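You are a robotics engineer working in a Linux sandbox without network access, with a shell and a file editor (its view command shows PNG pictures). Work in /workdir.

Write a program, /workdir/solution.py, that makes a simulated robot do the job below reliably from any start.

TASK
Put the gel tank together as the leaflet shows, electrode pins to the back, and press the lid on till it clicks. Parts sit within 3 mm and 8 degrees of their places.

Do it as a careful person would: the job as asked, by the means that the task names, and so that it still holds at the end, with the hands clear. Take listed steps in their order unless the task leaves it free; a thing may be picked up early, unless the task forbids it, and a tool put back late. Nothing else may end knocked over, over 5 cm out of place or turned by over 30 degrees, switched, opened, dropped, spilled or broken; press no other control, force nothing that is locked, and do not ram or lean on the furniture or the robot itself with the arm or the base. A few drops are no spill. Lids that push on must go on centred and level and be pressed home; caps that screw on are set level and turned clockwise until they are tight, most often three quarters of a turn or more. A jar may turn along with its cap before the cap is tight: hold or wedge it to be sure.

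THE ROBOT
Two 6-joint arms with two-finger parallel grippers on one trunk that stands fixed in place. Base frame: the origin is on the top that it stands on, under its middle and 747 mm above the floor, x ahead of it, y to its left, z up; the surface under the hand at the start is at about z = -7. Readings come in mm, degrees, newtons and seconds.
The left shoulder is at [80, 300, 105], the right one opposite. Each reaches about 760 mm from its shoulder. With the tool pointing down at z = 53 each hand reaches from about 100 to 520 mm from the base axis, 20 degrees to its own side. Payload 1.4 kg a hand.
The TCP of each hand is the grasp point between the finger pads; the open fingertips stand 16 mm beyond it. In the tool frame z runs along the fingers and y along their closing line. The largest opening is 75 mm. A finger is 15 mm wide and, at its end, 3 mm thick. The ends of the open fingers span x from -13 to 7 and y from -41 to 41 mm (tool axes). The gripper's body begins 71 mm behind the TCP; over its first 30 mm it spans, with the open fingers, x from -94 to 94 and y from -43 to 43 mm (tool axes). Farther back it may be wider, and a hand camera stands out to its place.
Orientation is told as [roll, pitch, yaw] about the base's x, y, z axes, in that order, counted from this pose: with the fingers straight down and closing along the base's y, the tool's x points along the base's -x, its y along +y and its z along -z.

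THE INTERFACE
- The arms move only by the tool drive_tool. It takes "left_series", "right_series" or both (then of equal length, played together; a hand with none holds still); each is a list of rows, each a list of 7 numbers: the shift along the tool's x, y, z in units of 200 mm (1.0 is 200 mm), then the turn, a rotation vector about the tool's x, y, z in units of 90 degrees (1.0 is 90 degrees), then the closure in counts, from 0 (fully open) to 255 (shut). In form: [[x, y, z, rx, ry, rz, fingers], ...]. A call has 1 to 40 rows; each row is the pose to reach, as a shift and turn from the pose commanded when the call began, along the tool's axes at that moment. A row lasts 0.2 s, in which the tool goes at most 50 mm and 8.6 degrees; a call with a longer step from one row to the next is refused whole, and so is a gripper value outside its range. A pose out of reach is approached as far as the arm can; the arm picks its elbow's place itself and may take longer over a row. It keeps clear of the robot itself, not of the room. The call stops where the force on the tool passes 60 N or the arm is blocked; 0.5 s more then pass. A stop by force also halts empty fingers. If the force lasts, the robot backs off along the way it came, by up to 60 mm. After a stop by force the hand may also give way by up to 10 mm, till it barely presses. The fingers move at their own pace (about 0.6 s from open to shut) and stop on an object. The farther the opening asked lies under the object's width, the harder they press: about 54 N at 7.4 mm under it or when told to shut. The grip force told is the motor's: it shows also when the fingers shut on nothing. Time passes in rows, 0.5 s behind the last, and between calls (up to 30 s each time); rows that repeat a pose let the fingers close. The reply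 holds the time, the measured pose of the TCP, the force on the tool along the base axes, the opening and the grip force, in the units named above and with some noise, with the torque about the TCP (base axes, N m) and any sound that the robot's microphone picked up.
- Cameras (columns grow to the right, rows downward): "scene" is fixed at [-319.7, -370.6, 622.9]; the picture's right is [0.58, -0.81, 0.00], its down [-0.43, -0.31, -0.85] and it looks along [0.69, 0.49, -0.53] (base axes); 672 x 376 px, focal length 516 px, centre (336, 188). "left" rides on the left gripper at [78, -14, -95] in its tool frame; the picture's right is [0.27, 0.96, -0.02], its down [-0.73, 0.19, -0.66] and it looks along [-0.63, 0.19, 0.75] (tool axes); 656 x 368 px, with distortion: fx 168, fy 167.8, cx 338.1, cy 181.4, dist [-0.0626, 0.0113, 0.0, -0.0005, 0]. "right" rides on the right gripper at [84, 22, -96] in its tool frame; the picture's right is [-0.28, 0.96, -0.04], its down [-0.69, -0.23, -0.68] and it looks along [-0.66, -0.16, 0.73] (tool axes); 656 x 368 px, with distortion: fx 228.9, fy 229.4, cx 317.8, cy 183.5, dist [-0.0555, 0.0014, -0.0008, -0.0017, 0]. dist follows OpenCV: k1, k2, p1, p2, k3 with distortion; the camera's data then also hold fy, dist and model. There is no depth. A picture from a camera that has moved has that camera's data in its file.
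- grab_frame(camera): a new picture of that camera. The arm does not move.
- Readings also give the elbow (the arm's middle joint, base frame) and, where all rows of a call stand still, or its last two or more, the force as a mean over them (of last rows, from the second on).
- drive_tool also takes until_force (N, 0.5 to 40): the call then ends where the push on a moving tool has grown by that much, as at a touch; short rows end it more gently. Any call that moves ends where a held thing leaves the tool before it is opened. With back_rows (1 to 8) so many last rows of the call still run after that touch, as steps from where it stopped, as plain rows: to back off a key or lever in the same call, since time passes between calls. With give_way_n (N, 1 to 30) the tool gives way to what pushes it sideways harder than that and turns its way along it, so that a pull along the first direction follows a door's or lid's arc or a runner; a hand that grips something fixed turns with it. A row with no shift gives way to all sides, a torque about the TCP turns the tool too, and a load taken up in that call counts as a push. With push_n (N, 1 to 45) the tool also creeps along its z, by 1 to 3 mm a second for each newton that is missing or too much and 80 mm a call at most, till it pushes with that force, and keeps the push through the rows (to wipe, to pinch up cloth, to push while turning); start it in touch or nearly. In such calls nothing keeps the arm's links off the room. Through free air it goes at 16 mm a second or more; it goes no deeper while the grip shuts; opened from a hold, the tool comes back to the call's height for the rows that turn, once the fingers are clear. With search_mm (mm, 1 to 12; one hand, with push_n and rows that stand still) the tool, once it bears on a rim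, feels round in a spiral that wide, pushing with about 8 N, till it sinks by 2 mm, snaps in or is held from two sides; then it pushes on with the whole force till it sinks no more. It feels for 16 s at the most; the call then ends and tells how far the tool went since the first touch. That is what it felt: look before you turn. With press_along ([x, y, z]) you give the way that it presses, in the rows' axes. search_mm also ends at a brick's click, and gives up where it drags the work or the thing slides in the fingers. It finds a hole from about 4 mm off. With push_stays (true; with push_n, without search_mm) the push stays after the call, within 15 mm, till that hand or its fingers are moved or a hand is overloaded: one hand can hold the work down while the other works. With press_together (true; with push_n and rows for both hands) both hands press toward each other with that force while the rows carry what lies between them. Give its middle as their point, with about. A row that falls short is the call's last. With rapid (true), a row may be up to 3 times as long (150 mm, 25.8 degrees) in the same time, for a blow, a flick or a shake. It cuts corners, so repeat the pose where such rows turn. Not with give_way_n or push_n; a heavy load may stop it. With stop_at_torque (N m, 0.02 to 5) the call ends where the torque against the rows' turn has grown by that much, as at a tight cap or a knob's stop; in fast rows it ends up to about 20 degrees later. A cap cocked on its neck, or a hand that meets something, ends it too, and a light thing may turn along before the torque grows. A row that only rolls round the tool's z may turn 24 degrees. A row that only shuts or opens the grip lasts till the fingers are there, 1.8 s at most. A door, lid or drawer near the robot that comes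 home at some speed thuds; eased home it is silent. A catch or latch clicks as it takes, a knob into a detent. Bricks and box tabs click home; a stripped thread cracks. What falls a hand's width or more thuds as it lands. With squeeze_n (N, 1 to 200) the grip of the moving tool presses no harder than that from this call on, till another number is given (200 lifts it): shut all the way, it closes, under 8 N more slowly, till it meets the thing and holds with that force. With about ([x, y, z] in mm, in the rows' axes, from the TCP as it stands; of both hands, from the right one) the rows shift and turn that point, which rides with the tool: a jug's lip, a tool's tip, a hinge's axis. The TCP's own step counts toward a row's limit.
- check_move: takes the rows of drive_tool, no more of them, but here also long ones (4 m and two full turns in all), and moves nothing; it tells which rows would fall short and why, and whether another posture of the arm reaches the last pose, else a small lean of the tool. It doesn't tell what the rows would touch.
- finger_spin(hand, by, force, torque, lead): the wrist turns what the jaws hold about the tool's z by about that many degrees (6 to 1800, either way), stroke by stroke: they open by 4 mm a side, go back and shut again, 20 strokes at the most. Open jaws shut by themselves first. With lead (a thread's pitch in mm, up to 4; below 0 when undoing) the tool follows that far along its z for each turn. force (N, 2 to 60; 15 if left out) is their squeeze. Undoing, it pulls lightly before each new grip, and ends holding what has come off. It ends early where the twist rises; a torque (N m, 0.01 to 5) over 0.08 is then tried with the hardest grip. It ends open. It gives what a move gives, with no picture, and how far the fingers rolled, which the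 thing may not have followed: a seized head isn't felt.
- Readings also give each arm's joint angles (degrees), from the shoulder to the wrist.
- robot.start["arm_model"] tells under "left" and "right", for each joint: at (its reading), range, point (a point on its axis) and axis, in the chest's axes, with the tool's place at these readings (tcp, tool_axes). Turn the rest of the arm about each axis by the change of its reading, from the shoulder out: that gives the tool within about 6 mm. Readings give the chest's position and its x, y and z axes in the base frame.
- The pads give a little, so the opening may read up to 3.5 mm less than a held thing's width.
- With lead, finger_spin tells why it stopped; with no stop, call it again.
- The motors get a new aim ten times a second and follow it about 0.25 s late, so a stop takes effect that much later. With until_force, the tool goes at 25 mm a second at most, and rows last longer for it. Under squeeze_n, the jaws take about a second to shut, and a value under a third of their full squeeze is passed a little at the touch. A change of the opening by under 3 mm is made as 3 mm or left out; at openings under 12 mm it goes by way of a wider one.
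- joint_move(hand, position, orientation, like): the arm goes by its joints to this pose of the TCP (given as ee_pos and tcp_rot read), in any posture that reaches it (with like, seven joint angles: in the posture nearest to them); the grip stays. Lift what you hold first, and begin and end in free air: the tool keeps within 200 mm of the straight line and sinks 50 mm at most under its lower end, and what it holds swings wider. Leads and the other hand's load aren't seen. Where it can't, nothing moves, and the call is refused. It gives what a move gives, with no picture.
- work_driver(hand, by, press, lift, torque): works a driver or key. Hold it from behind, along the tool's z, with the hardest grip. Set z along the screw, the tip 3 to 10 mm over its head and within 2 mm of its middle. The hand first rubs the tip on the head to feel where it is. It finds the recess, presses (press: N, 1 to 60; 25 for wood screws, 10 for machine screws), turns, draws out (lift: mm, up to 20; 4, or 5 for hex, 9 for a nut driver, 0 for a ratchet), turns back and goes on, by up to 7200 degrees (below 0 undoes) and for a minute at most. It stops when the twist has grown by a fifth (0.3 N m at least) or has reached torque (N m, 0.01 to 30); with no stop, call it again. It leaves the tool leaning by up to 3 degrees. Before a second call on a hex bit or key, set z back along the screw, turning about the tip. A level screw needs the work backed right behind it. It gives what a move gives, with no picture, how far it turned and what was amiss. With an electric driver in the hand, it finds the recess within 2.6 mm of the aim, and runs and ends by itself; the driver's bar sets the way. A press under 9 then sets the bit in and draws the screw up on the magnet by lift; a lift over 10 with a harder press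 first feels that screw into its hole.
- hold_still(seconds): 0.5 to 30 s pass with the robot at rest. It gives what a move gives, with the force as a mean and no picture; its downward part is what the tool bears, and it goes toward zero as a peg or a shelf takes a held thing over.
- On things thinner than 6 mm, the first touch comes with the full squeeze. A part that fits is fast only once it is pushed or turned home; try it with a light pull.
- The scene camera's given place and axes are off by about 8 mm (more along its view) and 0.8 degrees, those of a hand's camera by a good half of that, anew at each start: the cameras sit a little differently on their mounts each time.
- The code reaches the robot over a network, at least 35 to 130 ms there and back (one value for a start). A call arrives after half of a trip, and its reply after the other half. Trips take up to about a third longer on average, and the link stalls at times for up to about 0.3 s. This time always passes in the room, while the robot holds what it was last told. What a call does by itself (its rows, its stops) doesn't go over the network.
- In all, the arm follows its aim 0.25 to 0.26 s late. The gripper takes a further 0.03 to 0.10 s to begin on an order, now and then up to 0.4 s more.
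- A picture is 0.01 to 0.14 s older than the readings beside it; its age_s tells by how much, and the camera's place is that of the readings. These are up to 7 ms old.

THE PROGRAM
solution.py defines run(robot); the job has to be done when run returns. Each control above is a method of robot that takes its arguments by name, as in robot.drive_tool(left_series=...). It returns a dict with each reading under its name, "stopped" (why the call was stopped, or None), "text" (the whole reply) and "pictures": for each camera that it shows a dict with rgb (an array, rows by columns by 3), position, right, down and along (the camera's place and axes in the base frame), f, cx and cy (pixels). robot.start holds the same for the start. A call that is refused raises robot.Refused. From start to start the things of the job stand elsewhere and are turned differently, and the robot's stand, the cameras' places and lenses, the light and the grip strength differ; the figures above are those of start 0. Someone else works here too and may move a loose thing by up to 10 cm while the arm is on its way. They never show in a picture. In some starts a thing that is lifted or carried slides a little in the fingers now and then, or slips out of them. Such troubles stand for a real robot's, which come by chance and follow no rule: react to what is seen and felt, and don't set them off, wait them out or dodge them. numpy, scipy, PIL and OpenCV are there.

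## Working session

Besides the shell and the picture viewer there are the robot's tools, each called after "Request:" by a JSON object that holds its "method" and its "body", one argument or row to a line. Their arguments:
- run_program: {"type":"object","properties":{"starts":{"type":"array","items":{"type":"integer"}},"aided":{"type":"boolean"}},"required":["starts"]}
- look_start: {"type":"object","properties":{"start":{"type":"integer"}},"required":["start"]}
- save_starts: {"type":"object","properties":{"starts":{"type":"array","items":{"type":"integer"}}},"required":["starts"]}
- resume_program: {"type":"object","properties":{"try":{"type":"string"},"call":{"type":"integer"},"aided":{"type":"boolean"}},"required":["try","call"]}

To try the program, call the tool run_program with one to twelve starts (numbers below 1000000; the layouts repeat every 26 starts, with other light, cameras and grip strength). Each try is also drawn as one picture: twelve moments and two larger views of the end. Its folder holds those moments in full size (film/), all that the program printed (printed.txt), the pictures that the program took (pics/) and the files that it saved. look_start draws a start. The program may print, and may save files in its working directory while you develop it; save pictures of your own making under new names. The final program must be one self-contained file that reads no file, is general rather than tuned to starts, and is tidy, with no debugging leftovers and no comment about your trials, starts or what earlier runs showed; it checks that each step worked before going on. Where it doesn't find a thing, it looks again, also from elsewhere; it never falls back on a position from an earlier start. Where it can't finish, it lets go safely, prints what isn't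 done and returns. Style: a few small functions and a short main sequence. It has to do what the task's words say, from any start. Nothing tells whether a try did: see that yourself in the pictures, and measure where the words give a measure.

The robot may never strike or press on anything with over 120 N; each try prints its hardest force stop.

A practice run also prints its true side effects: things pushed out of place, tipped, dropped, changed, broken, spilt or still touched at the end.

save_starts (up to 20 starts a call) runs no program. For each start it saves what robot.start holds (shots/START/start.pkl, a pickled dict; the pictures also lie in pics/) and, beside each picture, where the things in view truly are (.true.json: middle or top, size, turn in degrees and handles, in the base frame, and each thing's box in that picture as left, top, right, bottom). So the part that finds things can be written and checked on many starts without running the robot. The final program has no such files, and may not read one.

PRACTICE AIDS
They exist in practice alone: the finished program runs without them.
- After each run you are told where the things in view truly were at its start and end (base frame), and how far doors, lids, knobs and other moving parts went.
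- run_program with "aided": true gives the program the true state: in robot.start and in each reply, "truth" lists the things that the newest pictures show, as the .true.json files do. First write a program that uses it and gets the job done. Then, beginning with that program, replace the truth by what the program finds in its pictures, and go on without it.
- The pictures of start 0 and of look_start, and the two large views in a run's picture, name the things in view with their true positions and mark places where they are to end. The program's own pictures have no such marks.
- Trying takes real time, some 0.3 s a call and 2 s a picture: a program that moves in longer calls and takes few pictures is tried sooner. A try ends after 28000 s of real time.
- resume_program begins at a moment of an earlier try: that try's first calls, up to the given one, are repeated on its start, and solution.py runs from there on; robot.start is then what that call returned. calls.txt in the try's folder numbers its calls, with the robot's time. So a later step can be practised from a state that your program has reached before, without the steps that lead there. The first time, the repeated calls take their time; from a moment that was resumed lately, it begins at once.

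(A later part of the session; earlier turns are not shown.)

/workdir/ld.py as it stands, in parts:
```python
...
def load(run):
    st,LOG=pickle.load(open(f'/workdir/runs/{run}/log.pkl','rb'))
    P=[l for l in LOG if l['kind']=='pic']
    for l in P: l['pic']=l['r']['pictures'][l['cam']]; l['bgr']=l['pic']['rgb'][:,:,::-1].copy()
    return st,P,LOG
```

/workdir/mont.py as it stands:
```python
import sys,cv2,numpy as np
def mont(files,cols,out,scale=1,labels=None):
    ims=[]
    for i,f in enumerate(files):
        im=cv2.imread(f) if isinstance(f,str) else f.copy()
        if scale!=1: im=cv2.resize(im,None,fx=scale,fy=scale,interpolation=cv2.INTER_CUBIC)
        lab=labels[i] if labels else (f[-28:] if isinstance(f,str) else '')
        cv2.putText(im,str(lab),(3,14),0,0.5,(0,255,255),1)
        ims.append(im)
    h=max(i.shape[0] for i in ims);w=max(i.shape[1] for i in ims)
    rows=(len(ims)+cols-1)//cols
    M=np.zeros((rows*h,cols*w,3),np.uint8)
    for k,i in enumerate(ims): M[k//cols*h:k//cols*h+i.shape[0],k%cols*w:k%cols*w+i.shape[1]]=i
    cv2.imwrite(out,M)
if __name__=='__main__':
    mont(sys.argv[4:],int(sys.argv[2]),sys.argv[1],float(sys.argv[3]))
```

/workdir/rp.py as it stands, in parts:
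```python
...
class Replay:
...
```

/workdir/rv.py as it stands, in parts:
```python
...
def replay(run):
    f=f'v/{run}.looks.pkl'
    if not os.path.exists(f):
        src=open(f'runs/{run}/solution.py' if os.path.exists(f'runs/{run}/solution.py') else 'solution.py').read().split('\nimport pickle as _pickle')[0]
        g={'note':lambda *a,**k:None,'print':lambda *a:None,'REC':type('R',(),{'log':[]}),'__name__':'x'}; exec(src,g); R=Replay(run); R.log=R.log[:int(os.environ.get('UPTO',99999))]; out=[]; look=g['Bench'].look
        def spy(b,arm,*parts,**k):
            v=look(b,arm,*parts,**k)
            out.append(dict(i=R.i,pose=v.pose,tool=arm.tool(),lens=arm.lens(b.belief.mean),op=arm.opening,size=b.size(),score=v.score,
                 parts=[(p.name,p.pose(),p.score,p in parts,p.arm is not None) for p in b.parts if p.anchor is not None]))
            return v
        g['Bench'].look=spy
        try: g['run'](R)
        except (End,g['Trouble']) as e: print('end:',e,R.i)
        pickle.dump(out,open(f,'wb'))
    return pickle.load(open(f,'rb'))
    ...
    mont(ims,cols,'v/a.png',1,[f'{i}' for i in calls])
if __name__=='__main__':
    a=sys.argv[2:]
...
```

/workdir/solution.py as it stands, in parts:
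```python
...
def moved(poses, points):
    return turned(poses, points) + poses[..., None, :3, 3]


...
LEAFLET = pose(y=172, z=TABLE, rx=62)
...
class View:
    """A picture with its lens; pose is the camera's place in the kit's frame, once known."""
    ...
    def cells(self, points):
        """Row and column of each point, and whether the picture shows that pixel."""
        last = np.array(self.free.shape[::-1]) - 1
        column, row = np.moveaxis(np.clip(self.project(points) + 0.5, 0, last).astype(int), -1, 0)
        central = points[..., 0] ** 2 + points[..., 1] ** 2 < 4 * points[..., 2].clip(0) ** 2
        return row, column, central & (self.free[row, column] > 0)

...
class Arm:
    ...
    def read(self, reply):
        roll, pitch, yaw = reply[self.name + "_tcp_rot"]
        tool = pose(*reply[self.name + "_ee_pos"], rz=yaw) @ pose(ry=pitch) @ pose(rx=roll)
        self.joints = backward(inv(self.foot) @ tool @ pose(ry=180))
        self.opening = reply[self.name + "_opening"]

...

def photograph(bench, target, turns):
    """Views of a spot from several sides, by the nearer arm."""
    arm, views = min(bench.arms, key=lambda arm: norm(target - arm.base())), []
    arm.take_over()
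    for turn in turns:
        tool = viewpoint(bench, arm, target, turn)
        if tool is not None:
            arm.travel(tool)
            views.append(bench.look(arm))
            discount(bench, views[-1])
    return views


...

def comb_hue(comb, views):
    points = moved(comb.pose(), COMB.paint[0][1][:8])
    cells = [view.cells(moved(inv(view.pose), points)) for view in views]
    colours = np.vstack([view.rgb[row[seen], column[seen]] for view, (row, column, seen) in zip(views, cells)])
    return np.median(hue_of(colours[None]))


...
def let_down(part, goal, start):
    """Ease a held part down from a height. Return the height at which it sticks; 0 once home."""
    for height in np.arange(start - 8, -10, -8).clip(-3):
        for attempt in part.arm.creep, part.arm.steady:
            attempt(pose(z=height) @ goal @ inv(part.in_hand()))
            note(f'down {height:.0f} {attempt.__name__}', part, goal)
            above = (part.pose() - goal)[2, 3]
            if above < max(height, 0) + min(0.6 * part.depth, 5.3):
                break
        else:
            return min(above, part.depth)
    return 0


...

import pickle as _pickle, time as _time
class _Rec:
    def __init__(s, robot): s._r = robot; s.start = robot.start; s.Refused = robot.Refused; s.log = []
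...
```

Request:
{"method": "run_program", "body": {
  "starts": [52,54,55,57,58,62,63,64,68,69,72,74]
}}

```text
start 52: the program ran to its end; ended at 142 s after 70 calls; force stops 0; side effects: none; picture: runs/019_start52/film.png
truly, at the start (base frame, mm): black electrode middle [440.0, -9.0, 38.0], turned 87.0 degrees; red electrode middle [300.0, 321.0, 38.0], turned 83.0 degrees; gel casting tray middle [559.0, 408.0, 11.0], turned 102.0 degrees; casting gate middle [288.0, -1.0, 21.0], turned 83.0 degrees; casting gate middle [284.0, -35.0, 21.0], turned 83.0 degrees; yellow gel comb middle [360.0, 374.0, 22.0], turned 83.0 degrees; green gel comb middle [367.0, 437.0, 22.0], turned -97.0 degrees; orange gel comb middle [363.0, 406.0, 22.0], turned 83.0 degrees; gel tank lid middle [342.0, -177.0, 17.0], turned 30.0 degrees; gel tank middle [363.0, 143.0, 34.0], turned -97.0 degrees; gel tank kit board middle [363.0, 143.0, 9.0], turned -97.0 degrees; gel tank leaflet middle [635.0, 91.0, 126.0], turned -97.0 degrees; teal lab t-shirt middle [491.0, 624.0, 37.0], its own corners (two of the hem, then the upper outer ends) [[488.0, 530.0, -4.0], [473.0, 636.0, -5.0], [609.0, 529.0, 5.0], [423.0, 562.0, -6.0]], the middle of its top edge [535.0, 730.0, -3.0], 12% lying open
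truly, at the end (base frame, mm): black electrode middle [440.0, -9.0, 38.0], turned 87.0 degrees; red electrode middle [300.0, 321.0, 38.0], turned 83.0 degrees; gel casting tray middle [559.0, 408.0, 11.0], turned 102.0 degrees; casting gate middle [288.0, -1.0, 21.0], turned 83.0 degrees; casting gate middle [284.0, -35.0, 21.0], turned 83.0 degrees; yellow gel comb middle [360.0, 374.0, 22.0], turned 83.0 degrees; green gel comb middle [367.0, 437.0, 22.0], turned -97.0 degrees; orange gel comb middle [363.0, 406.0, 22.0], turned 83.0 degrees; gel tank lid middle [342.0, -177.0, 17.0], turned 30.0 degrees; gel tank middle [363.0, 143.0, 34.0], turned -97.0 degrees; gel tank kit board middle [363.0, 143.0, 9.0], turned -97.0 degrees; teal lab t-shirt middle [491.0, 624.0, 37.0], its own corners (two of the hem, then the upper outer ends) [[488.0, 530.0, -4.0], [473.0, 636.0, -5.0], [609.0, 529.0, 5.0], [423.0, 562.0, -6.0]], the middle of its top edge [535.0, 730.0, -3.0], 12% lying open
The tank is not finished: the leaflet could not be read.
real 203 cpu 30

start 54: the program ran to its end; ended at 727 s after 424 calls; force stops 0; side effects: none; picture: runs/019_start54/film.png
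truly, at the start (base frame, mm): black electrode middle [416.0, -298.0, 43.0], turned 89.0 degrees; red electrode middle [260.0, 45.0, 43.0], turned 89.0 degrees; gel casting tray middle [505.0, 154.0, 18.0], turned -126.0 degrees; casting gate middle [276.0, -277.0, 27.0], turned 89.0 degrees; casting gate middle [275.0, -312.0, 27.0], turned 89.0 degrees; yellow gel comb middle [315.0, 104.0, 27.0], turned -91.0 degrees; green gel comb middle [316.0, 168.0, 27.0], turned 89.0 degrees; orange gel comb middle [316.0, 136.0, 27.0], turned -91.0 degrees; gel tank lid middle [374.0, -498.0, 19.0], turned -132.0 degrees; teal lab t-shirt middle [423.0, 363.0, 42.0], its own corners (two of the hem, then the upper outer ends) [[429.0, 269.0, 2.0], [404.0, 374.0, 0.0], [550.0, 279.0, 10.0], [362.0, 296.0, -1.0]], the middle of its top edge [458.0, 473.0, 3.0], 12% lying open; gel tank middle [338.0, -127.0, 39.0], turned -91.0 degrees; gel tank kit board middle [338.0, -127.0, 15.0], turned -91.0 degrees; gel tank leaflet middle [608.0, -134.0, 131.0], turned -91.0 degrees
truly, at the end (base frame, mm): black electrode middle [341.0, -37.0, 51.0], turned -91.0 degrees; red electrode middle [336.0, -216.0, 51.0], turned -92.0 degrees; gel casting tray middle [338.0, -126.0, 44.0], turned 88.0 degrees; casting gate middle [339.0, -75.0, 52.0], turned 89.0 degrees; casting gate middle [337.0, -176.0, 52.0], turned 89.0 degrees; yellow gel comb middle [338.0, -101.0, 53.0], turned -92.0 degrees; green gel comb middle [338.0, -126.0, 53.0], turned 89.0 degrees; orange gel comb middle [337.0, -151.0, 53.0], turned 88.0 degrees; gel tank lid middle [338.0, -127.0, 82.0], turned -91.0 degrees; teal lab t-shirt middle [423.0, 363.0, 41.0], its own corners (two of the hem, then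 the upper outer ends) [[429.0, 270.0, 2.0], [405.0, 374.0, 0.0], [550.0, 281.0, 10.0], [362.0, 296.0, -1.0]], the middle of its top edge [458.0, 472.0, 3.0], 12% lying open; gel tank middle [338.0, -127.0, 39.0], turned -91.0 degrees; gel tank kit board middle [338.0, -127.0, 15.0], turned -91.0 degrees
423 clicked
real 998 cpu 75

start 55: the program ran to its end; ended at 610 s after 372 calls; force stops 0; side effects: none; picture: runs/019_start55/film.png
truly, at the start (base frame, mm): black electrode middle [258.0, 0.0, 39.0], turned 84.0 degrees; red electrode middle [417.0, -325.0, 39.0], turned 88.0 degrees; gel casting tray middle [437.0, 129.0, 14.0], turned 154.0 degrees; casting gate middle [274.0, -302.0, 22.0], turned 88.0 degrees; casting gate middle [272.0, -338.0, 22.0], turned 88.0 degrees; yellow gel comb middle [316.0, 88.0, 23.0], turned 88.0 degrees; green gel comb middle [318.0, 154.0, 23.0], turned -92.0 degrees; orange gel comb middle [317.0, 121.0, 23.0], turned -92.0 degrees; gel tank lid middle [340.0, -506.0, 15.0], turned -10.0 degrees; teal lab t-shirt middle [427.0, 341.0, 36.0], its own corners (two of the hem, then the upper outer ends) [[432.0, 247.0, -3.0], [408.0, 352.0, -5.0], [553.0, 256.0, 5.0], [365.0, 274.0, -6.0]], the middle of its top edge [462.0, 450.0, -3.0], 12% lying open; gel tank middle [338.0, -148.0, 35.0], turned -92.0 degrees; gel tank kit board middle [338.0, -148.0, 10.0], turned -92.0 degrees; gel tank leaflet middle [614.0, -194.0, 126.0], turned -92.0 degrees
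truly, at the end (base frame, mm): black electrode middle [342.0, -56.0, 47.0], turned -92.0 degrees; red electrode middle [335.0, -240.0, 47.0], turned -92.0 degrees; gel casting tray middle [338.0, -148.0, 40.0], turned 88.0 degrees; casting gate middle [340.0, -96.0, 48.0], turned 88.0 degrees; casting gate middle [336.0, -200.0, 48.0], turned 88.0 degrees; yellow gel comb middle [339.0, -123.0, 49.0], turned 88.0 degrees; green gel comb middle [338.0, -148.0, 49.0], turned 87.0 degrees; orange gel comb middle [337.0, -174.0, 49.0], turned -92.0 degrees; gel tank lid middle [338.0, -148.0, 79.0], turned -92.0 degrees; teal lab t-shirt middle [427.0, 341.0, 37.0], its own corners (two of the hem, then the upper outer ends) [[432.0, 247.0, -3.0], [408.0, 352.0, -5.0], [553.0, 257.0, 5.0], [365.0, 274.0, -6.0]], the middle of its top edge [462.0, 450.0, -3.0], 12% lying open; gel tank middle [338.0, -148.0, 35.0], turned -92.0 degrees; gel tank kit board middle [338.0, -148.0, 10.0], turned -92.0 degrees
371 clicked
real 823 cpu 69

start 57: the program ran to its end; ended at 656 s after 402 calls; force stops 0; side effects: none; picture: runs/019_start57/film.png
truly, at the start (base frame, mm): black electrode middle [249.0, 37.0, 45.0], turned 90.0 degrees; red electrode middle [418.0, -289.0, 45.0], turned 86.0 degrees; gel casting tray middle [486.0, 143.0, 20.0], turned -131.0 degrees; casting gate middle [273.0, -293.0, 29.0], turned 90.0 degrees; casting gate middle [273.0, -328.0, 29.0], turned 90.0 degrees; yellow gel comb middle [303.0, 98.0, 29.0], turned 90.0 degrees; green gel comb middle [303.0, 130.0, 29.0], turned 90.0 degrees; orange gel comb middle [303.0, 163.0, 29.0], turned 90.0 degrees; gel tank lid middle [318.0, -447.0, 24.0], turned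 29.0 degrees; teal lab t-shirt middle [406.0, 355.0, 42.0], its own corners (two of the hem, then the upper outer ends) [[414.0, 261.0, 3.0], [387.0, 365.0, 1.0], [535.0, 274.0, 12.0], [346.0, 286.0, 1.0]], the middle of its top edge [438.0, 465.0, 4.0], 12% lying open; gel tank middle [333.0, -137.0, 41.0], turned -90.0 degrees; gel tank kit board middle [333.0, -137.0, 16.0], turned -90.0 degrees; gel tank leaflet middle [603.0, -152.0, 132.0], turned -91.0 degrees
truly, at the end (base frame, mm): black electrode middle [333.0, -46.0, 53.0], turned -90.0 degrees; red electrode middle [332.0, -229.0, 53.0], turned -90.0 degrees; gel casting tray middle [332.0, -138.0, 46.0], turned 90.0 degrees; casting gate middle [333.0, -86.0, 54.0], turned 90.0 degrees; casting gate middle [332.0, -189.0, 54.0], turned 90.0 degrees; yellow gel comb middle [332.0, -112.0, 55.0], turned 90.0 degrees; green gel comb middle [332.0, -138.0, 55.0], turned 89.0 degrees; orange gel comb middle [332.0, -163.0, 55.0], turned 90.0 degrees; gel tank lid middle [333.0, -137.0, 86.0], turned -90.0 degrees; teal lab t-shirt middle [406.0, 355.0, 41.0], its own corners (two of the hem, then the upper outer ends) [[414.0, 261.0, 3.0], [387.0, 365.0, 1.0], [535.0, 276.0, 11.0], [346.0, 286.0, 1.0]], the middle of its top edge [438.0, 465.0, 4.0], 12% lying open; gel tank middle [333.0, -137.0, 41.0], turned -90.0 degrees; gel tank kit board middle [333.0, -137.0, 16.0], turned -90.0 degrees
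401 clicked
real 885 cpu 73

start 58: the program ran to its end; ended at 579 s after 358 calls; force stops 0; side effects: none; picture: runs/019_start58/film.png
truly, at the start (base frame, mm): black electrode middle [277.0, 153.0, 40.0], turned -95.0 degrees; red electrode middle [423.0, -215.0, 40.0], turned -92.0 degrees; gel casting tray middle [444.0, 199.0, 15.0], turned 70.0 degrees; casting gate middle [282.0, -191.0, 23.0], turned 88.0 degrees; casting gate middle [281.0, -226.0, 23.0], turned 88.0 degrees; yellow gel comb middle [328.0, 192.0, 24.0], turned 88.0 degrees; green gel comb middle [331.0, 256.0, 24.0], turned 88.0 degrees; orange gel comb middle [330.0, 224.0, 24.0], turned 88.0 degrees; gel tank lid middle [365.0, -409.0, 16.0], turned -130.0 degrees; teal lab t-shirt middle [441.0, 448.0, 39.0], its own corners (two of the hem, then the upper outer ends) [[445.0, 354.0, -2.0], [423.0, 459.0, -4.0], [566.0, 362.0, 7.0], [378.0, 382.0, -4.0]], the middle of its top edge [478.0, 557.0, -1.0], 12% lying open; gel tank middle [348.0, -40.0, 36.0], turned -92.0 degrees; gel tank kit board middle [348.0, -40.0, 12.0], turned -92.0 degrees; gel tank leaflet middle [619.0, -53.0, 128.0], turned -94.0 degrees
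truly, at the end (base frame, mm): black electrode middle [351.0, 49.0, 48.0], turned -92.0 degrees; red electrode middle [344.0, -130.0, 48.0], turned -93.0 degrees; gel casting tray middle [348.0, -40.0, 41.0], turned -92.0 degrees; casting gate middle [346.0, -90.0, 49.0], turned 88.0 degrees; casting gate middle [350.0, 11.0, 49.0], turned 88.0 degrees; yellow gel comb middle [349.0, -15.0, 49.0], turned 88.0 degrees; green gel comb middle [348.0, -40.0, 49.0], turned 88.0 degrees; orange gel comb middle [347.0, -65.0, 49.0], turned 88.0 degrees; gel tank lid middle [348.0, -40.0, 79.0], turned -92.0 degrees; teal lab t-shirt middle [441.0, 448.0, 39.0], its own corners (two of the hem, then the upper outer ends) [[445.0, 354.0, -2.0], [423.0, 459.0, -4.0], [566.0, 362.0, 7.0], [378.0, 382.0, -4.0]], the middle of its top edge [478.0, 557.0, -1.0], 12% lying open; gel tank middle [348.0, -40.0, 36.0], turned -92.0 degrees; gel tank kit board middle [348.0, -40.0, 12.0], turned -92.0 degrees
357 clicked
real 767 cpu 70

start 62: the program ran to its end; ended at 639 s after 375 calls; force stops 0; side effects: none; picture: runs/019_start62/film.png
truly, at the start (base frame, mm): black electrode middle [264.0, 115.0, 38.0], turned 88.0 degrees; red electrode middle [468.0, -182.0, 38.0], turned 97.0 degrees; gel casting tray middle [463.0, 280.0, 14.0], turned 143.0 degrees; casting gate middle [325.0, -181.0, 22.0], turned 97.0 degrees; casting gate middle [329.0, -216.0, 22.0], turned 97.0 degrees; yellow gel comb middle [300.0, 268.0, 22.0], turned 97.0 degrees; green gel comb middle [304.0, 236.0, 22.0], turned 97.0 degrees; orange gel comb middle [308.0, 204.0, 22.0], turned 97.0 degrees; gel tank lid middle [396.0, -339.0, 17.0], turned -5.0 degrees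; teal lab t-shirt middle [378.0, 475.0, 37.0], its own corners (two of the hem, then the upper outer ends) [[397.0, 383.0, -3.0], [358.0, 483.0, -5.0], [515.0, 410.0, 5.0], [327.0, 399.0, -6.0]], the middle of its top edge [396.0, 588.0, -2.0], 12% lying open; gel tank middle [365.0, -22.0, 34.0], turned -83.0 degrees; gel tank kit board middle [365.0, -22.0, 10.0], turned -83.0 degrees; gel tank leaflet middle [633.0, 10.0, 126.0], turned -83.0 degrees
truly, at the end (base frame, mm): black electrode middle [354.0, 68.0, 46.0], turned -83.0 degrees; red electrode middle [376.0, -111.0, 46.0], turned -83.0 degrees; gel casting tray middle [365.0, -22.0, 39.0], turned 97.0 degrees; casting gate middle [359.0, 28.0, 47.0], turned 97.0 degrees; casting gate middle [371.0, -73.0, 47.0], turned 97.0 degrees; yellow gel comb middle [361.0, 3.0, 48.0], turned 97.0 degrees; green gel comb middle [365.0, -22.0, 48.0], turned 97.0 degrees; orange gel comb middle [367.0, -48.0, 48.0], turned 97.0 degrees; gel tank lid middle [365.0, -22.0, 78.0], turned -83.0 degrees; teal lab t-shirt middle [378.0, 475.0, 37.0], its own corners (two of the hem, then the upper outer ends) [[397.0, 383.0, -3.0], [358.0, 483.0, -5.0], [515.0, 410.0, 5.0], [327.0, 399.0, -6.0]], the middle of its top edge [396.0, 588.0, -2.0], 12% lying open; gel tank middle [365.0, -22.0, 34.0], turned -83.0 degrees; gel tank kit board middle [365.0, -22.0, 10.0], turned -83.0 degrees
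374 clicked
real 837 cpu 70

start 63: the program ran to its end; ended at 674 s after 413 calls; force stops 0; side effects: none; picture: runs/019_start63/film.png
truly, at the start (base frame, mm): black electrode middle [260.0, 132.0, 38.0], turned -90.0 degrees; red electrode middle [421.0, -190.0, 38.0], turned 91.0 degrees; gel casting tray middle [455.0, 283.0, 15.0], turned -156.0 degrees; casting gate middle [298.0, -156.0, 19.0], turned -90.0 degrees; casting gate middle [287.0, -208.0, 23.0], turned 91.0 degrees; yellow gel comb middle [310.0, 220.0, 23.0], turned -89.0 degrees; green gel comb middle [310.0, 250.0, 23.0], turned -89.0 degrees; orange gel comb middle [311.0, 189.0, 23.0], turned -89.0 degrees; gel tank lid middle [398.0, -381.0, 16.0], turned -27.0 degrees; teal lab t-shirt middle [408.0, 464.0, 39.0], its own corners (two of the hem, then the upper outer ends) [[417.0, 370.0, -1.0], [389.0, 474.0, -3.0], [538.0, 384.0, 8.0], [349.0, 394.0, -3.0]], the middle of its top edge [439.0, 574.0, 0.0], 12% lying open; gel tank middle [340.0, -29.0, 35.0], turned -89.0 degrees; gel tank kit board middle [340.0, -29.0, 11.0], turned -89.0 degrees; gel tank leaflet middle [605.0, -41.0, 128.0], turned -88.0 degrees
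truly, at the end (base frame, mm): black electrode middle [340.0, 56.0, 46.0], turned -89.0 degrees; red electrode middle [342.0, -114.0, 46.0], turned -90.0 degrees; gel casting tray middle [340.0, -29.0, 39.0], turned 91.0 degrees; casting gate middle [340.0, 18.0, 47.0], turned -89.0 degrees; casting gate middle [341.0, -77.0, 47.0], turned 91.0 degrees; yellow gel comb middle [340.0, -6.0, 47.0], turned -89.0 degrees; green gel comb middle [340.0, -30.0, 47.0], turned -89.0 degrees; orange gel comb middle [340.0, -53.0, 47.0], turned -89.0 degrees; gel tank lid middle [341.0, -29.0, 76.0], turned -89.0 degrees; teal lab t-shirt middle [408.0, 464.0, 39.0], its own corners (two of the hem, then the upper outer ends) [[417.0, 370.0, -1.0], [389.0, 474.0, -3.0], [538.0, 384.0, 8.0], [349.0, 394.0, -3.0]], the middle of its top edge [439.0, 574.0, 0.0], 12% lying open; gel tank middle [341.0, -29.0, 35.0], turned -89.0 degrees; gel tank kit board middle [341.0, -29.0, 11.0], turned -89.0 degrees
412 clicked
real 887 cpu 89

start 64: the program ran to its end; ended at 716 s after 440 calls; force stops 0; side effects: none; picture: runs/019_start64/film.png
truly, at the start (base frame, mm): black electrode middle [426.0, -297.0, 43.0], turned 86.0 degrees; red electrode middle [283.0, 62.0, 43.0], turned 86.0 degrees; gel casting tray middle [504.0, 193.0, 18.0], turned -147.0 degrees; casting gate middle [284.0, -269.0, 26.0], turned 86.0 degrees; casting gate middle [281.0, -305.0, 26.0], turned 86.0 degrees; yellow gel comb middle [342.0, 119.0, 27.0], turned 86.0 degrees; green gel comb middle [344.0, 151.0, 27.0], turned 86.0 degrees; orange gel comb middle [347.0, 184.0, 27.0], turned 86.0 degrees; gel tank lid middle [321.0, -463.0, 20.0], turned 4.0 degrees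; teal lab t-shirt middle [463.0, 367.0, 41.0], its own corners (two of the hem, then the upper outer ends) [[464.0, 273.0, 1.0], [445.0, 379.0, -1.0], [585.0, 278.0, 9.0], [398.0, 303.0, -2.0]], the middle of its top edge [503.0, 475.0, 1.0], 12% lying open; gel tank middle [355.0, -118.0, 39.0], turned -94.0 degrees; gel tank kit board middle [355.0, -118.0, 14.0], turned -94.0 degrees; gel tank leaflet middle [624.0, -138.0, 130.0], turned -94.0 degrees
truly, at the end (base frame, mm): black electrode middle [362.0, -27.0, 51.0], turned -94.0 degrees; red electrode middle [348.0, -209.0, 51.0], turned -95.0 degrees; gel casting tray middle [355.0, -117.0, 44.0], turned 86.0 degrees; casting gate middle [350.0, -169.0, 52.0], turned 86.0 degrees; casting gate middle [359.0, -66.0, 52.0], turned 86.0 degrees; yellow gel comb middle [356.0, -92.0, 52.0], turned 86.0 degrees; green gel comb middle [355.0, -118.0, 52.0], turned 86.0 degrees; orange gel comb middle [353.0, -144.0, 52.0], turned 86.0 degrees; gel tank lid middle [355.0, -118.0, 83.0], turned -94.0 degrees; teal lab t-shirt middle [463.0, 367.0, 41.0], its own corners (two of the hem, then the upper outer ends) [[464.0, 273.0, 1.0], [445.0, 379.0, -1.0], [585.0, 278.0, 9.0], [398.0, 303.0, -2.0]], the middle of its top edge [503.0, 475.0, 1.0], 12% lying open; gel tank middle [355.0, -118.0, 39.0], turned -94.0 degrees; gel tank kit board middle [355.0, -118.0, 14.0], turned -94.0 degrees
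439 clicked
real 940 cpu 77

start 68: the program ran to its end; ended at 653 s after 401 calls; force stops 0; side effects: none; picture: runs/019_start68/film.png
truly, at the start (base frame, mm): black electrode middle [283.0, 118.0, 35.0], turned -91.0 degrees; red electrode middle [432.0, -189.0, 35.0], turned -83.0 degrees; gel casting tray middle [494.0, 282.0, 9.0], turned 179.0 degrees; casting gate middle [299.0, -190.0, 19.0], turned 89.0 degrees; casting gate middle [293.0, -241.0, 15.0], turned 87.0 degrees; yellow gel comb middle [335.0, 174.0, 20.0], turned 89.0 degrees; green gel comb middle [336.0, 235.0, 20.0], turned 89.0 degrees; orange gel comb middle [336.0, 205.0, 20.0], turned 89.0 degrees; gel tank lid middle [361.0, -312.0, 15.0], turned 176.0 degrees; teal lab t-shirt middle [441.0, 445.0, 36.0], its own corners (two of the hem, then the upper outer ends) [[447.0, 351.0, -4.0], [422.0, 456.0, -6.0], [568.0, 361.0, 4.0], [380.0, 377.0, -7.0]], the middle of its top edge [475.0, 554.0, -3.0], 12% lying open; gel tank middle [358.0, -45.0, 31.0], turned -91.0 degrees; gel tank kit board middle [358.0, -45.0, 8.0], turned -91.0 degrees; gel tank leaflet middle [621.0, -44.0, 125.0], turned -92.0 degrees
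truly, at the end (base frame, mm): black electrode middle [359.0, 40.0, 42.0], turned -91.0 degrees; red electrode middle [356.0, -131.0, 42.0], turned -91.0 degrees; gel casting tray middle [357.0, -45.0, 36.0], turned 89.0 degrees; casting gate middle [357.0, -93.0, 43.0], turned 89.0 degrees; casting gate middle [359.0, 3.0, 43.0], turned 89.0 degrees; yellow gel comb middle [358.0, -21.0, 44.0], turned 89.0 degrees; green gel comb middle [357.0, -45.0, 44.0], turned 89.0 degrees; orange gel comb middle [357.0, -69.0, 44.0], turned 89.0 degrees; gel tank lid middle [358.0, -46.0, 72.0], turned -91.0 degrees; teal lab t-shirt middle [441.0, 445.0, 36.0], its own corners (two of the hem, then the upper outer ends) [[447.0, 351.0, -4.0], [422.0, 456.0, -6.0], [568.0, 361.0, 4.0], [380.0, 377.0, -7.0]], the middle of its top edge [475.0, 554.0, -3.0], 12% lying open; gel tank middle [358.0, -46.0, 31.0], turned -91.0 degrees; gel tank kit board middle [358.0, -45.0, 8.0], turned -91.0 degrees
400 clicked
real 842 cpu 78

start 69: the program ran to its end; ended at 699 s after 417 calls; force stops 0; side effects: none; picture: runs/019_start69/film.png
truly, at the start (base frame, mm): black electrode middle [446.0, -165.0, 40.0], turned 91.0 degrees; red electrode middle [275.0, 184.0, 40.0], turned 106.0 degrees; gel casting tray middle [464.0, 283.0, 17.0], turned -30.0 degrees; casting gate middle [309.0, -149.0, 24.0], turned 91.0 degrees; casting gate middle [296.0, -209.0, 20.0], turned 86.0 degrees; yellow gel comb middle [334.0, 221.0, 25.0], turned 91.0 degrees; green gel comb middle [333.0, 283.0, 25.0], turned 91.0 degrees; orange gel comb middle [334.0, 252.0, 25.0], turned 91.0 degrees; gel tank lid middle [365.0, -297.0, 20.0], turned -4.0 degrees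; teal lab t-shirt middle [432.0, 491.0, 41.0], its own corners (two of the hem, then the upper outer ends) [[441.0, 398.0, 0.0], [413.0, 502.0, -2.0], [562.0, 412.0, 9.0], [373.0, 422.0, -2.0]], the middle of its top edge [463.0, 602.0, 1.0], 12% lying open; gel tank middle [364.0, -1.0, 36.0], turned -89.0 degrees; gel tank kit board middle [364.0, -1.0, 13.0], turned -89.0 degrees; gel tank leaflet middle [629.0, -59.0, 130.0], turned -89.0 degrees
truly, at the end (base frame, mm): black electrode middle [364.0, 86.0, 48.0], turned -89.0 degrees; red electrode middle [365.0, -88.0, 48.0], turned -89.0 degrees; gel casting tray middle [365.0, -1.0, 41.0], turned -89.0 degrees; casting gate middle [365.0, -50.0, 49.0], turned 90.0 degrees; casting gate middle [364.0, 47.0, 49.0], turned -89.0 degrees; yellow gel comb middle [364.0, 23.0, 49.0], turned 91.0 degrees; green gel comb middle [365.0, -2.0, 49.0], turned 91.0 degrees; orange gel comb middle [365.0, -26.0, 49.0], turned 91.0 degrees; gel tank lid middle [364.0, -1.0, 78.0], turned -89.0 degrees; teal lab t-shirt middle [432.0, 491.0, 41.0], its own corners (two of the hem, then the upper outer ends) [[441.0, 398.0, 0.0], [413.0, 502.0, -2.0], [562.0, 412.0, 9.0], [373.0, 422.0, -2.0]], the middle of its top edge [463.0, 602.0, 1.0], 12% lying open; gel tank middle [364.0, -1.0, 36.0], turned -89.0 degrees; gel tank kit board middle [364.0, -1.0, 13.0], turned -89.0 degrees
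416 clicked
real 911 cpu 81

start 72: the program ran to its end; ended at 615 s after 371 calls; force stops 0; side effects: none; picture: runs/019_start72/film.png
truly, at the start (base frame, mm): black electrode middle [430.0, -250.0, 38.0], turned 84.0 degrees; red electrode middle [298.0, 106.0, 38.0], turned 84.0 degrees; gel casting tray middle [538.0, 206.0, 14.0], turned -62.0 degrees; casting gate middle [291.0, -218.0, 22.0], turned 84.0 degrees; casting gate middle [287.0, -253.0, 22.0], turned 84.0 degrees; yellow gel comb middle [364.0, 225.0, 22.0], turned 84.0 degrees; green gel comb middle [358.0, 161.0, 22.0], turned 84.0 degrees; orange gel comb middle [361.0, 193.0, 22.0], turned 84.0 degrees; gel tank lid middle [343.0, -452.0, 14.0], turned 47.0 degrees; teal lab t-shirt middle [485.0, 411.0, 37.0], its own corners (two of the hem, then the upper outer ends) [[483.0, 317.0, -3.0], [467.0, 423.0, -5.0], [605.0, 318.0, 5.0], [418.0, 348.0, -6.0]], the middle of its top edge [527.0, 517.0, -2.0], 12% lying open; gel tank middle [364.0, -72.0, 34.0], turned -96.0 degrees; gel tank kit board middle [364.0, -72.0, 10.0], turned -96.0 degrees; gel tank leaflet middle [633.0, -93.0, 126.0], turned -94.0 degrees
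truly, at the end (base frame, mm): black electrode middle [373.0, 18.0, 46.0], turned -95.0 degrees; red electrode middle [356.0, -161.0, 46.0], turned -96.0 degrees; gel casting tray middle [364.0, -72.0, 39.0], turned -96.0 degrees; casting gate middle [369.0, -21.0, 47.0], turned 84.0 degrees; casting gate middle [359.0, -122.0, 47.0], turned 85.0 degrees; yellow gel comb middle [366.0, -46.0, 48.0], turned 85.0 degrees; green gel comb middle [364.0, -72.0, 48.0], turned 85.0 degrees; orange gel comb middle [361.0, -97.0, 48.0], turned 85.0 degrees; gel tank lid middle [364.0, -71.0, 78.0], turned -96.0 degrees; teal lab t-shirt middle [485.0, 411.0, 37.0], its own corners (two of the hem, then the upper outer ends) [[483.0, 317.0, -3.0], [467.0, 423.0, -5.0], [605.0, 318.0, 5.0], [418.0, 348.0, -6.0]], the middle of its top edge [527.0, 517.0, -2.0], 12% lying open; gel tank middle [364.0, -71.0, 34.0], turned -96.0 degrees; gel tank kit board middle [364.0, -71.0, 10.0], turned -96.0 degrees
370 clicked
real 814 cpu 70

start 74: the program ran to its end; ended at 663 s after 387 calls; force stops 0; side effects: none; picture: runs/019_start74/film.png
truly, at the start (base frame, mm): black electrode middle [283.0, 167.0, 44.0], turned -90.0 degrees; red electrode middle [460.0, -157.0, 44.0], turned -91.0 degrees; gel casting tray middle [486.0, 241.0, 19.0], turned 169.0 degrees; casting gate middle [309.0, -161.0, 27.0], turned 90.0 degrees; casting gate middle [310.0, -196.0, 27.0], turned 90.0 degrees; yellow gel comb middle [337.0, 228.0, 28.0], turned 90.0 degrees; green gel comb middle [337.0, 294.0, 28.0], turned -90.0 degrees; orange gel comb middle [337.0, 261.0, 28.0], turned 90.0 degrees; gel tank lid middle [381.0, -261.0, 22.0], turned 6.0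 degrees; teal lab t-shirt middle [438.0, 487.0, 42.0], its own corners (two of the hem, then the upper outer ends) [[447.0, 393.0, 2.0], [419.0, 497.0, 0.0], [567.0, 407.0, 10.0], [379.0, 418.0, -1.0]], the middle of its top edge [470.0, 597.0, 3.0], 12% lying open; gel tank middle [368.0, -5.0, 40.0], turned -90.0 degrees; gel tank kit board middle [368.0, -5.0, 15.0], turned -90.0 degrees; gel tank leaflet middle [637.0, -17.0, 131.0], turned -90.0 degrees
truly, at the end (base frame, mm): black electrode middle [369.0, 85.0, 52.0], turned -90.0 degrees; red electrode middle [368.0, -96.0, 52.0], turned -90.0 degrees; gel casting tray middle [369.0, -5.0, 45.0], turned 90.0 degrees; casting gate middle [369.0, 46.0, 53.0], turned 91.0 degrees; casting gate middle [369.0, -57.0, 53.0], turned 91.0 degrees; yellow gel comb middle [369.0, 20.0, 53.0], turned 90.0 degrees; green gel comb middle [369.0, -5.0, 53.0], turned -90.0 degrees; orange gel comb middle [369.0, -32.0, 53.0], turned 90.0 degrees; gel tank lid middle [369.0, -5.0, 84.0], turned -90.0 degrees; teal lab t-shirt middle [438.0, 487.0, 42.0], its own corners (two of the hem, then the upper outer ends) [[447.0, 393.0, 2.0], [419.0, 497.0, 0.0], [567.0, 407.0, 10.0], [379.0, 418.0, -1.0]], the middle of its top edge [470.0, 597.0, 3.0], 12% lying open
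386 clicked
real 881 cpu 71
```

```bash
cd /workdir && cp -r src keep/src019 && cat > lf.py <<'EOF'
"""cache the leaflet views (and comb views) of runs, replayed with the run's own code"""
import sys,os
from rp import *
def leaf(run):
    f=f'v/{run}.leaf.pkl'
    if not os.path.exists(f):
        src=open(f'runs/{run}/solution.py').read().split('\nimport pickle as _pickle')[0]
        g={'note':lambda *a,**k:None,'print':lambda *a:None,'REC':type('R',(),{'log':[]}),'__name__':'x'}; exec(src,g); R=Replay(run); out=dict(views=[],hues=[]); ph,ch=g['photograph'],g['comb_hue']
        def spy(b,spot,turns):
            V=ph(b,spot,turns)
            if len(turns)==1: out['views']+=[(v.picture,v.pose,v.free) for v in V]
            return V
        def spy2(c,V): h=ch(c,V); out['hues'].append(h); return h
        g['photograph'],g['comb_hue']=spy,spy2
        try: g['survey'](g['Bench'](R))
        except (End,g['Trouble']) as e: print(run,'end:',e,R.i)
        pickle.dump(out,open(f,'wb'))
    o=pickle.load(open(f,'rb')); V=[]
    for pic,w,free in o['views']: v=View(pic); v.pose,v.free=w,free; V.append(v)
    return V,o['hues']
if __name__=='__main__':
    for r in sys.argv[1:]: V,h=leaf(r.replace('runs/','')); print(r,len(V),np.sort(h).round(),flush=True)
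EOF
python3 - <<'EOF'
from lf import *
V,h=leaf('019_start52'); print(len(V),h)
up,x=np.mgrid[160:0:-1,-280:48]; sheet=moved(LEAFLET,np.stack([x,up,0*x],-1)); ims=[]
for v in V[:6]:
    r,c,s=v.cells(moved(inv(v.pose),sheet)); ims.append(cv2.resize((v.rgb[r,c]*(0.4+0.6*s[...,None])).astype(np.uint8)[...,::-1],(656,368)))
mont([v.picture['rgb'][...,::-1].copy() for v in V[:3]]+ims,3,'v/a.png',0.8)
EOF
```

```text
019_start52 end: the leaflet could not be read 69
9 [np.float32(26.49405), np.float32(42.95979), np.float32(124.95871)]
```

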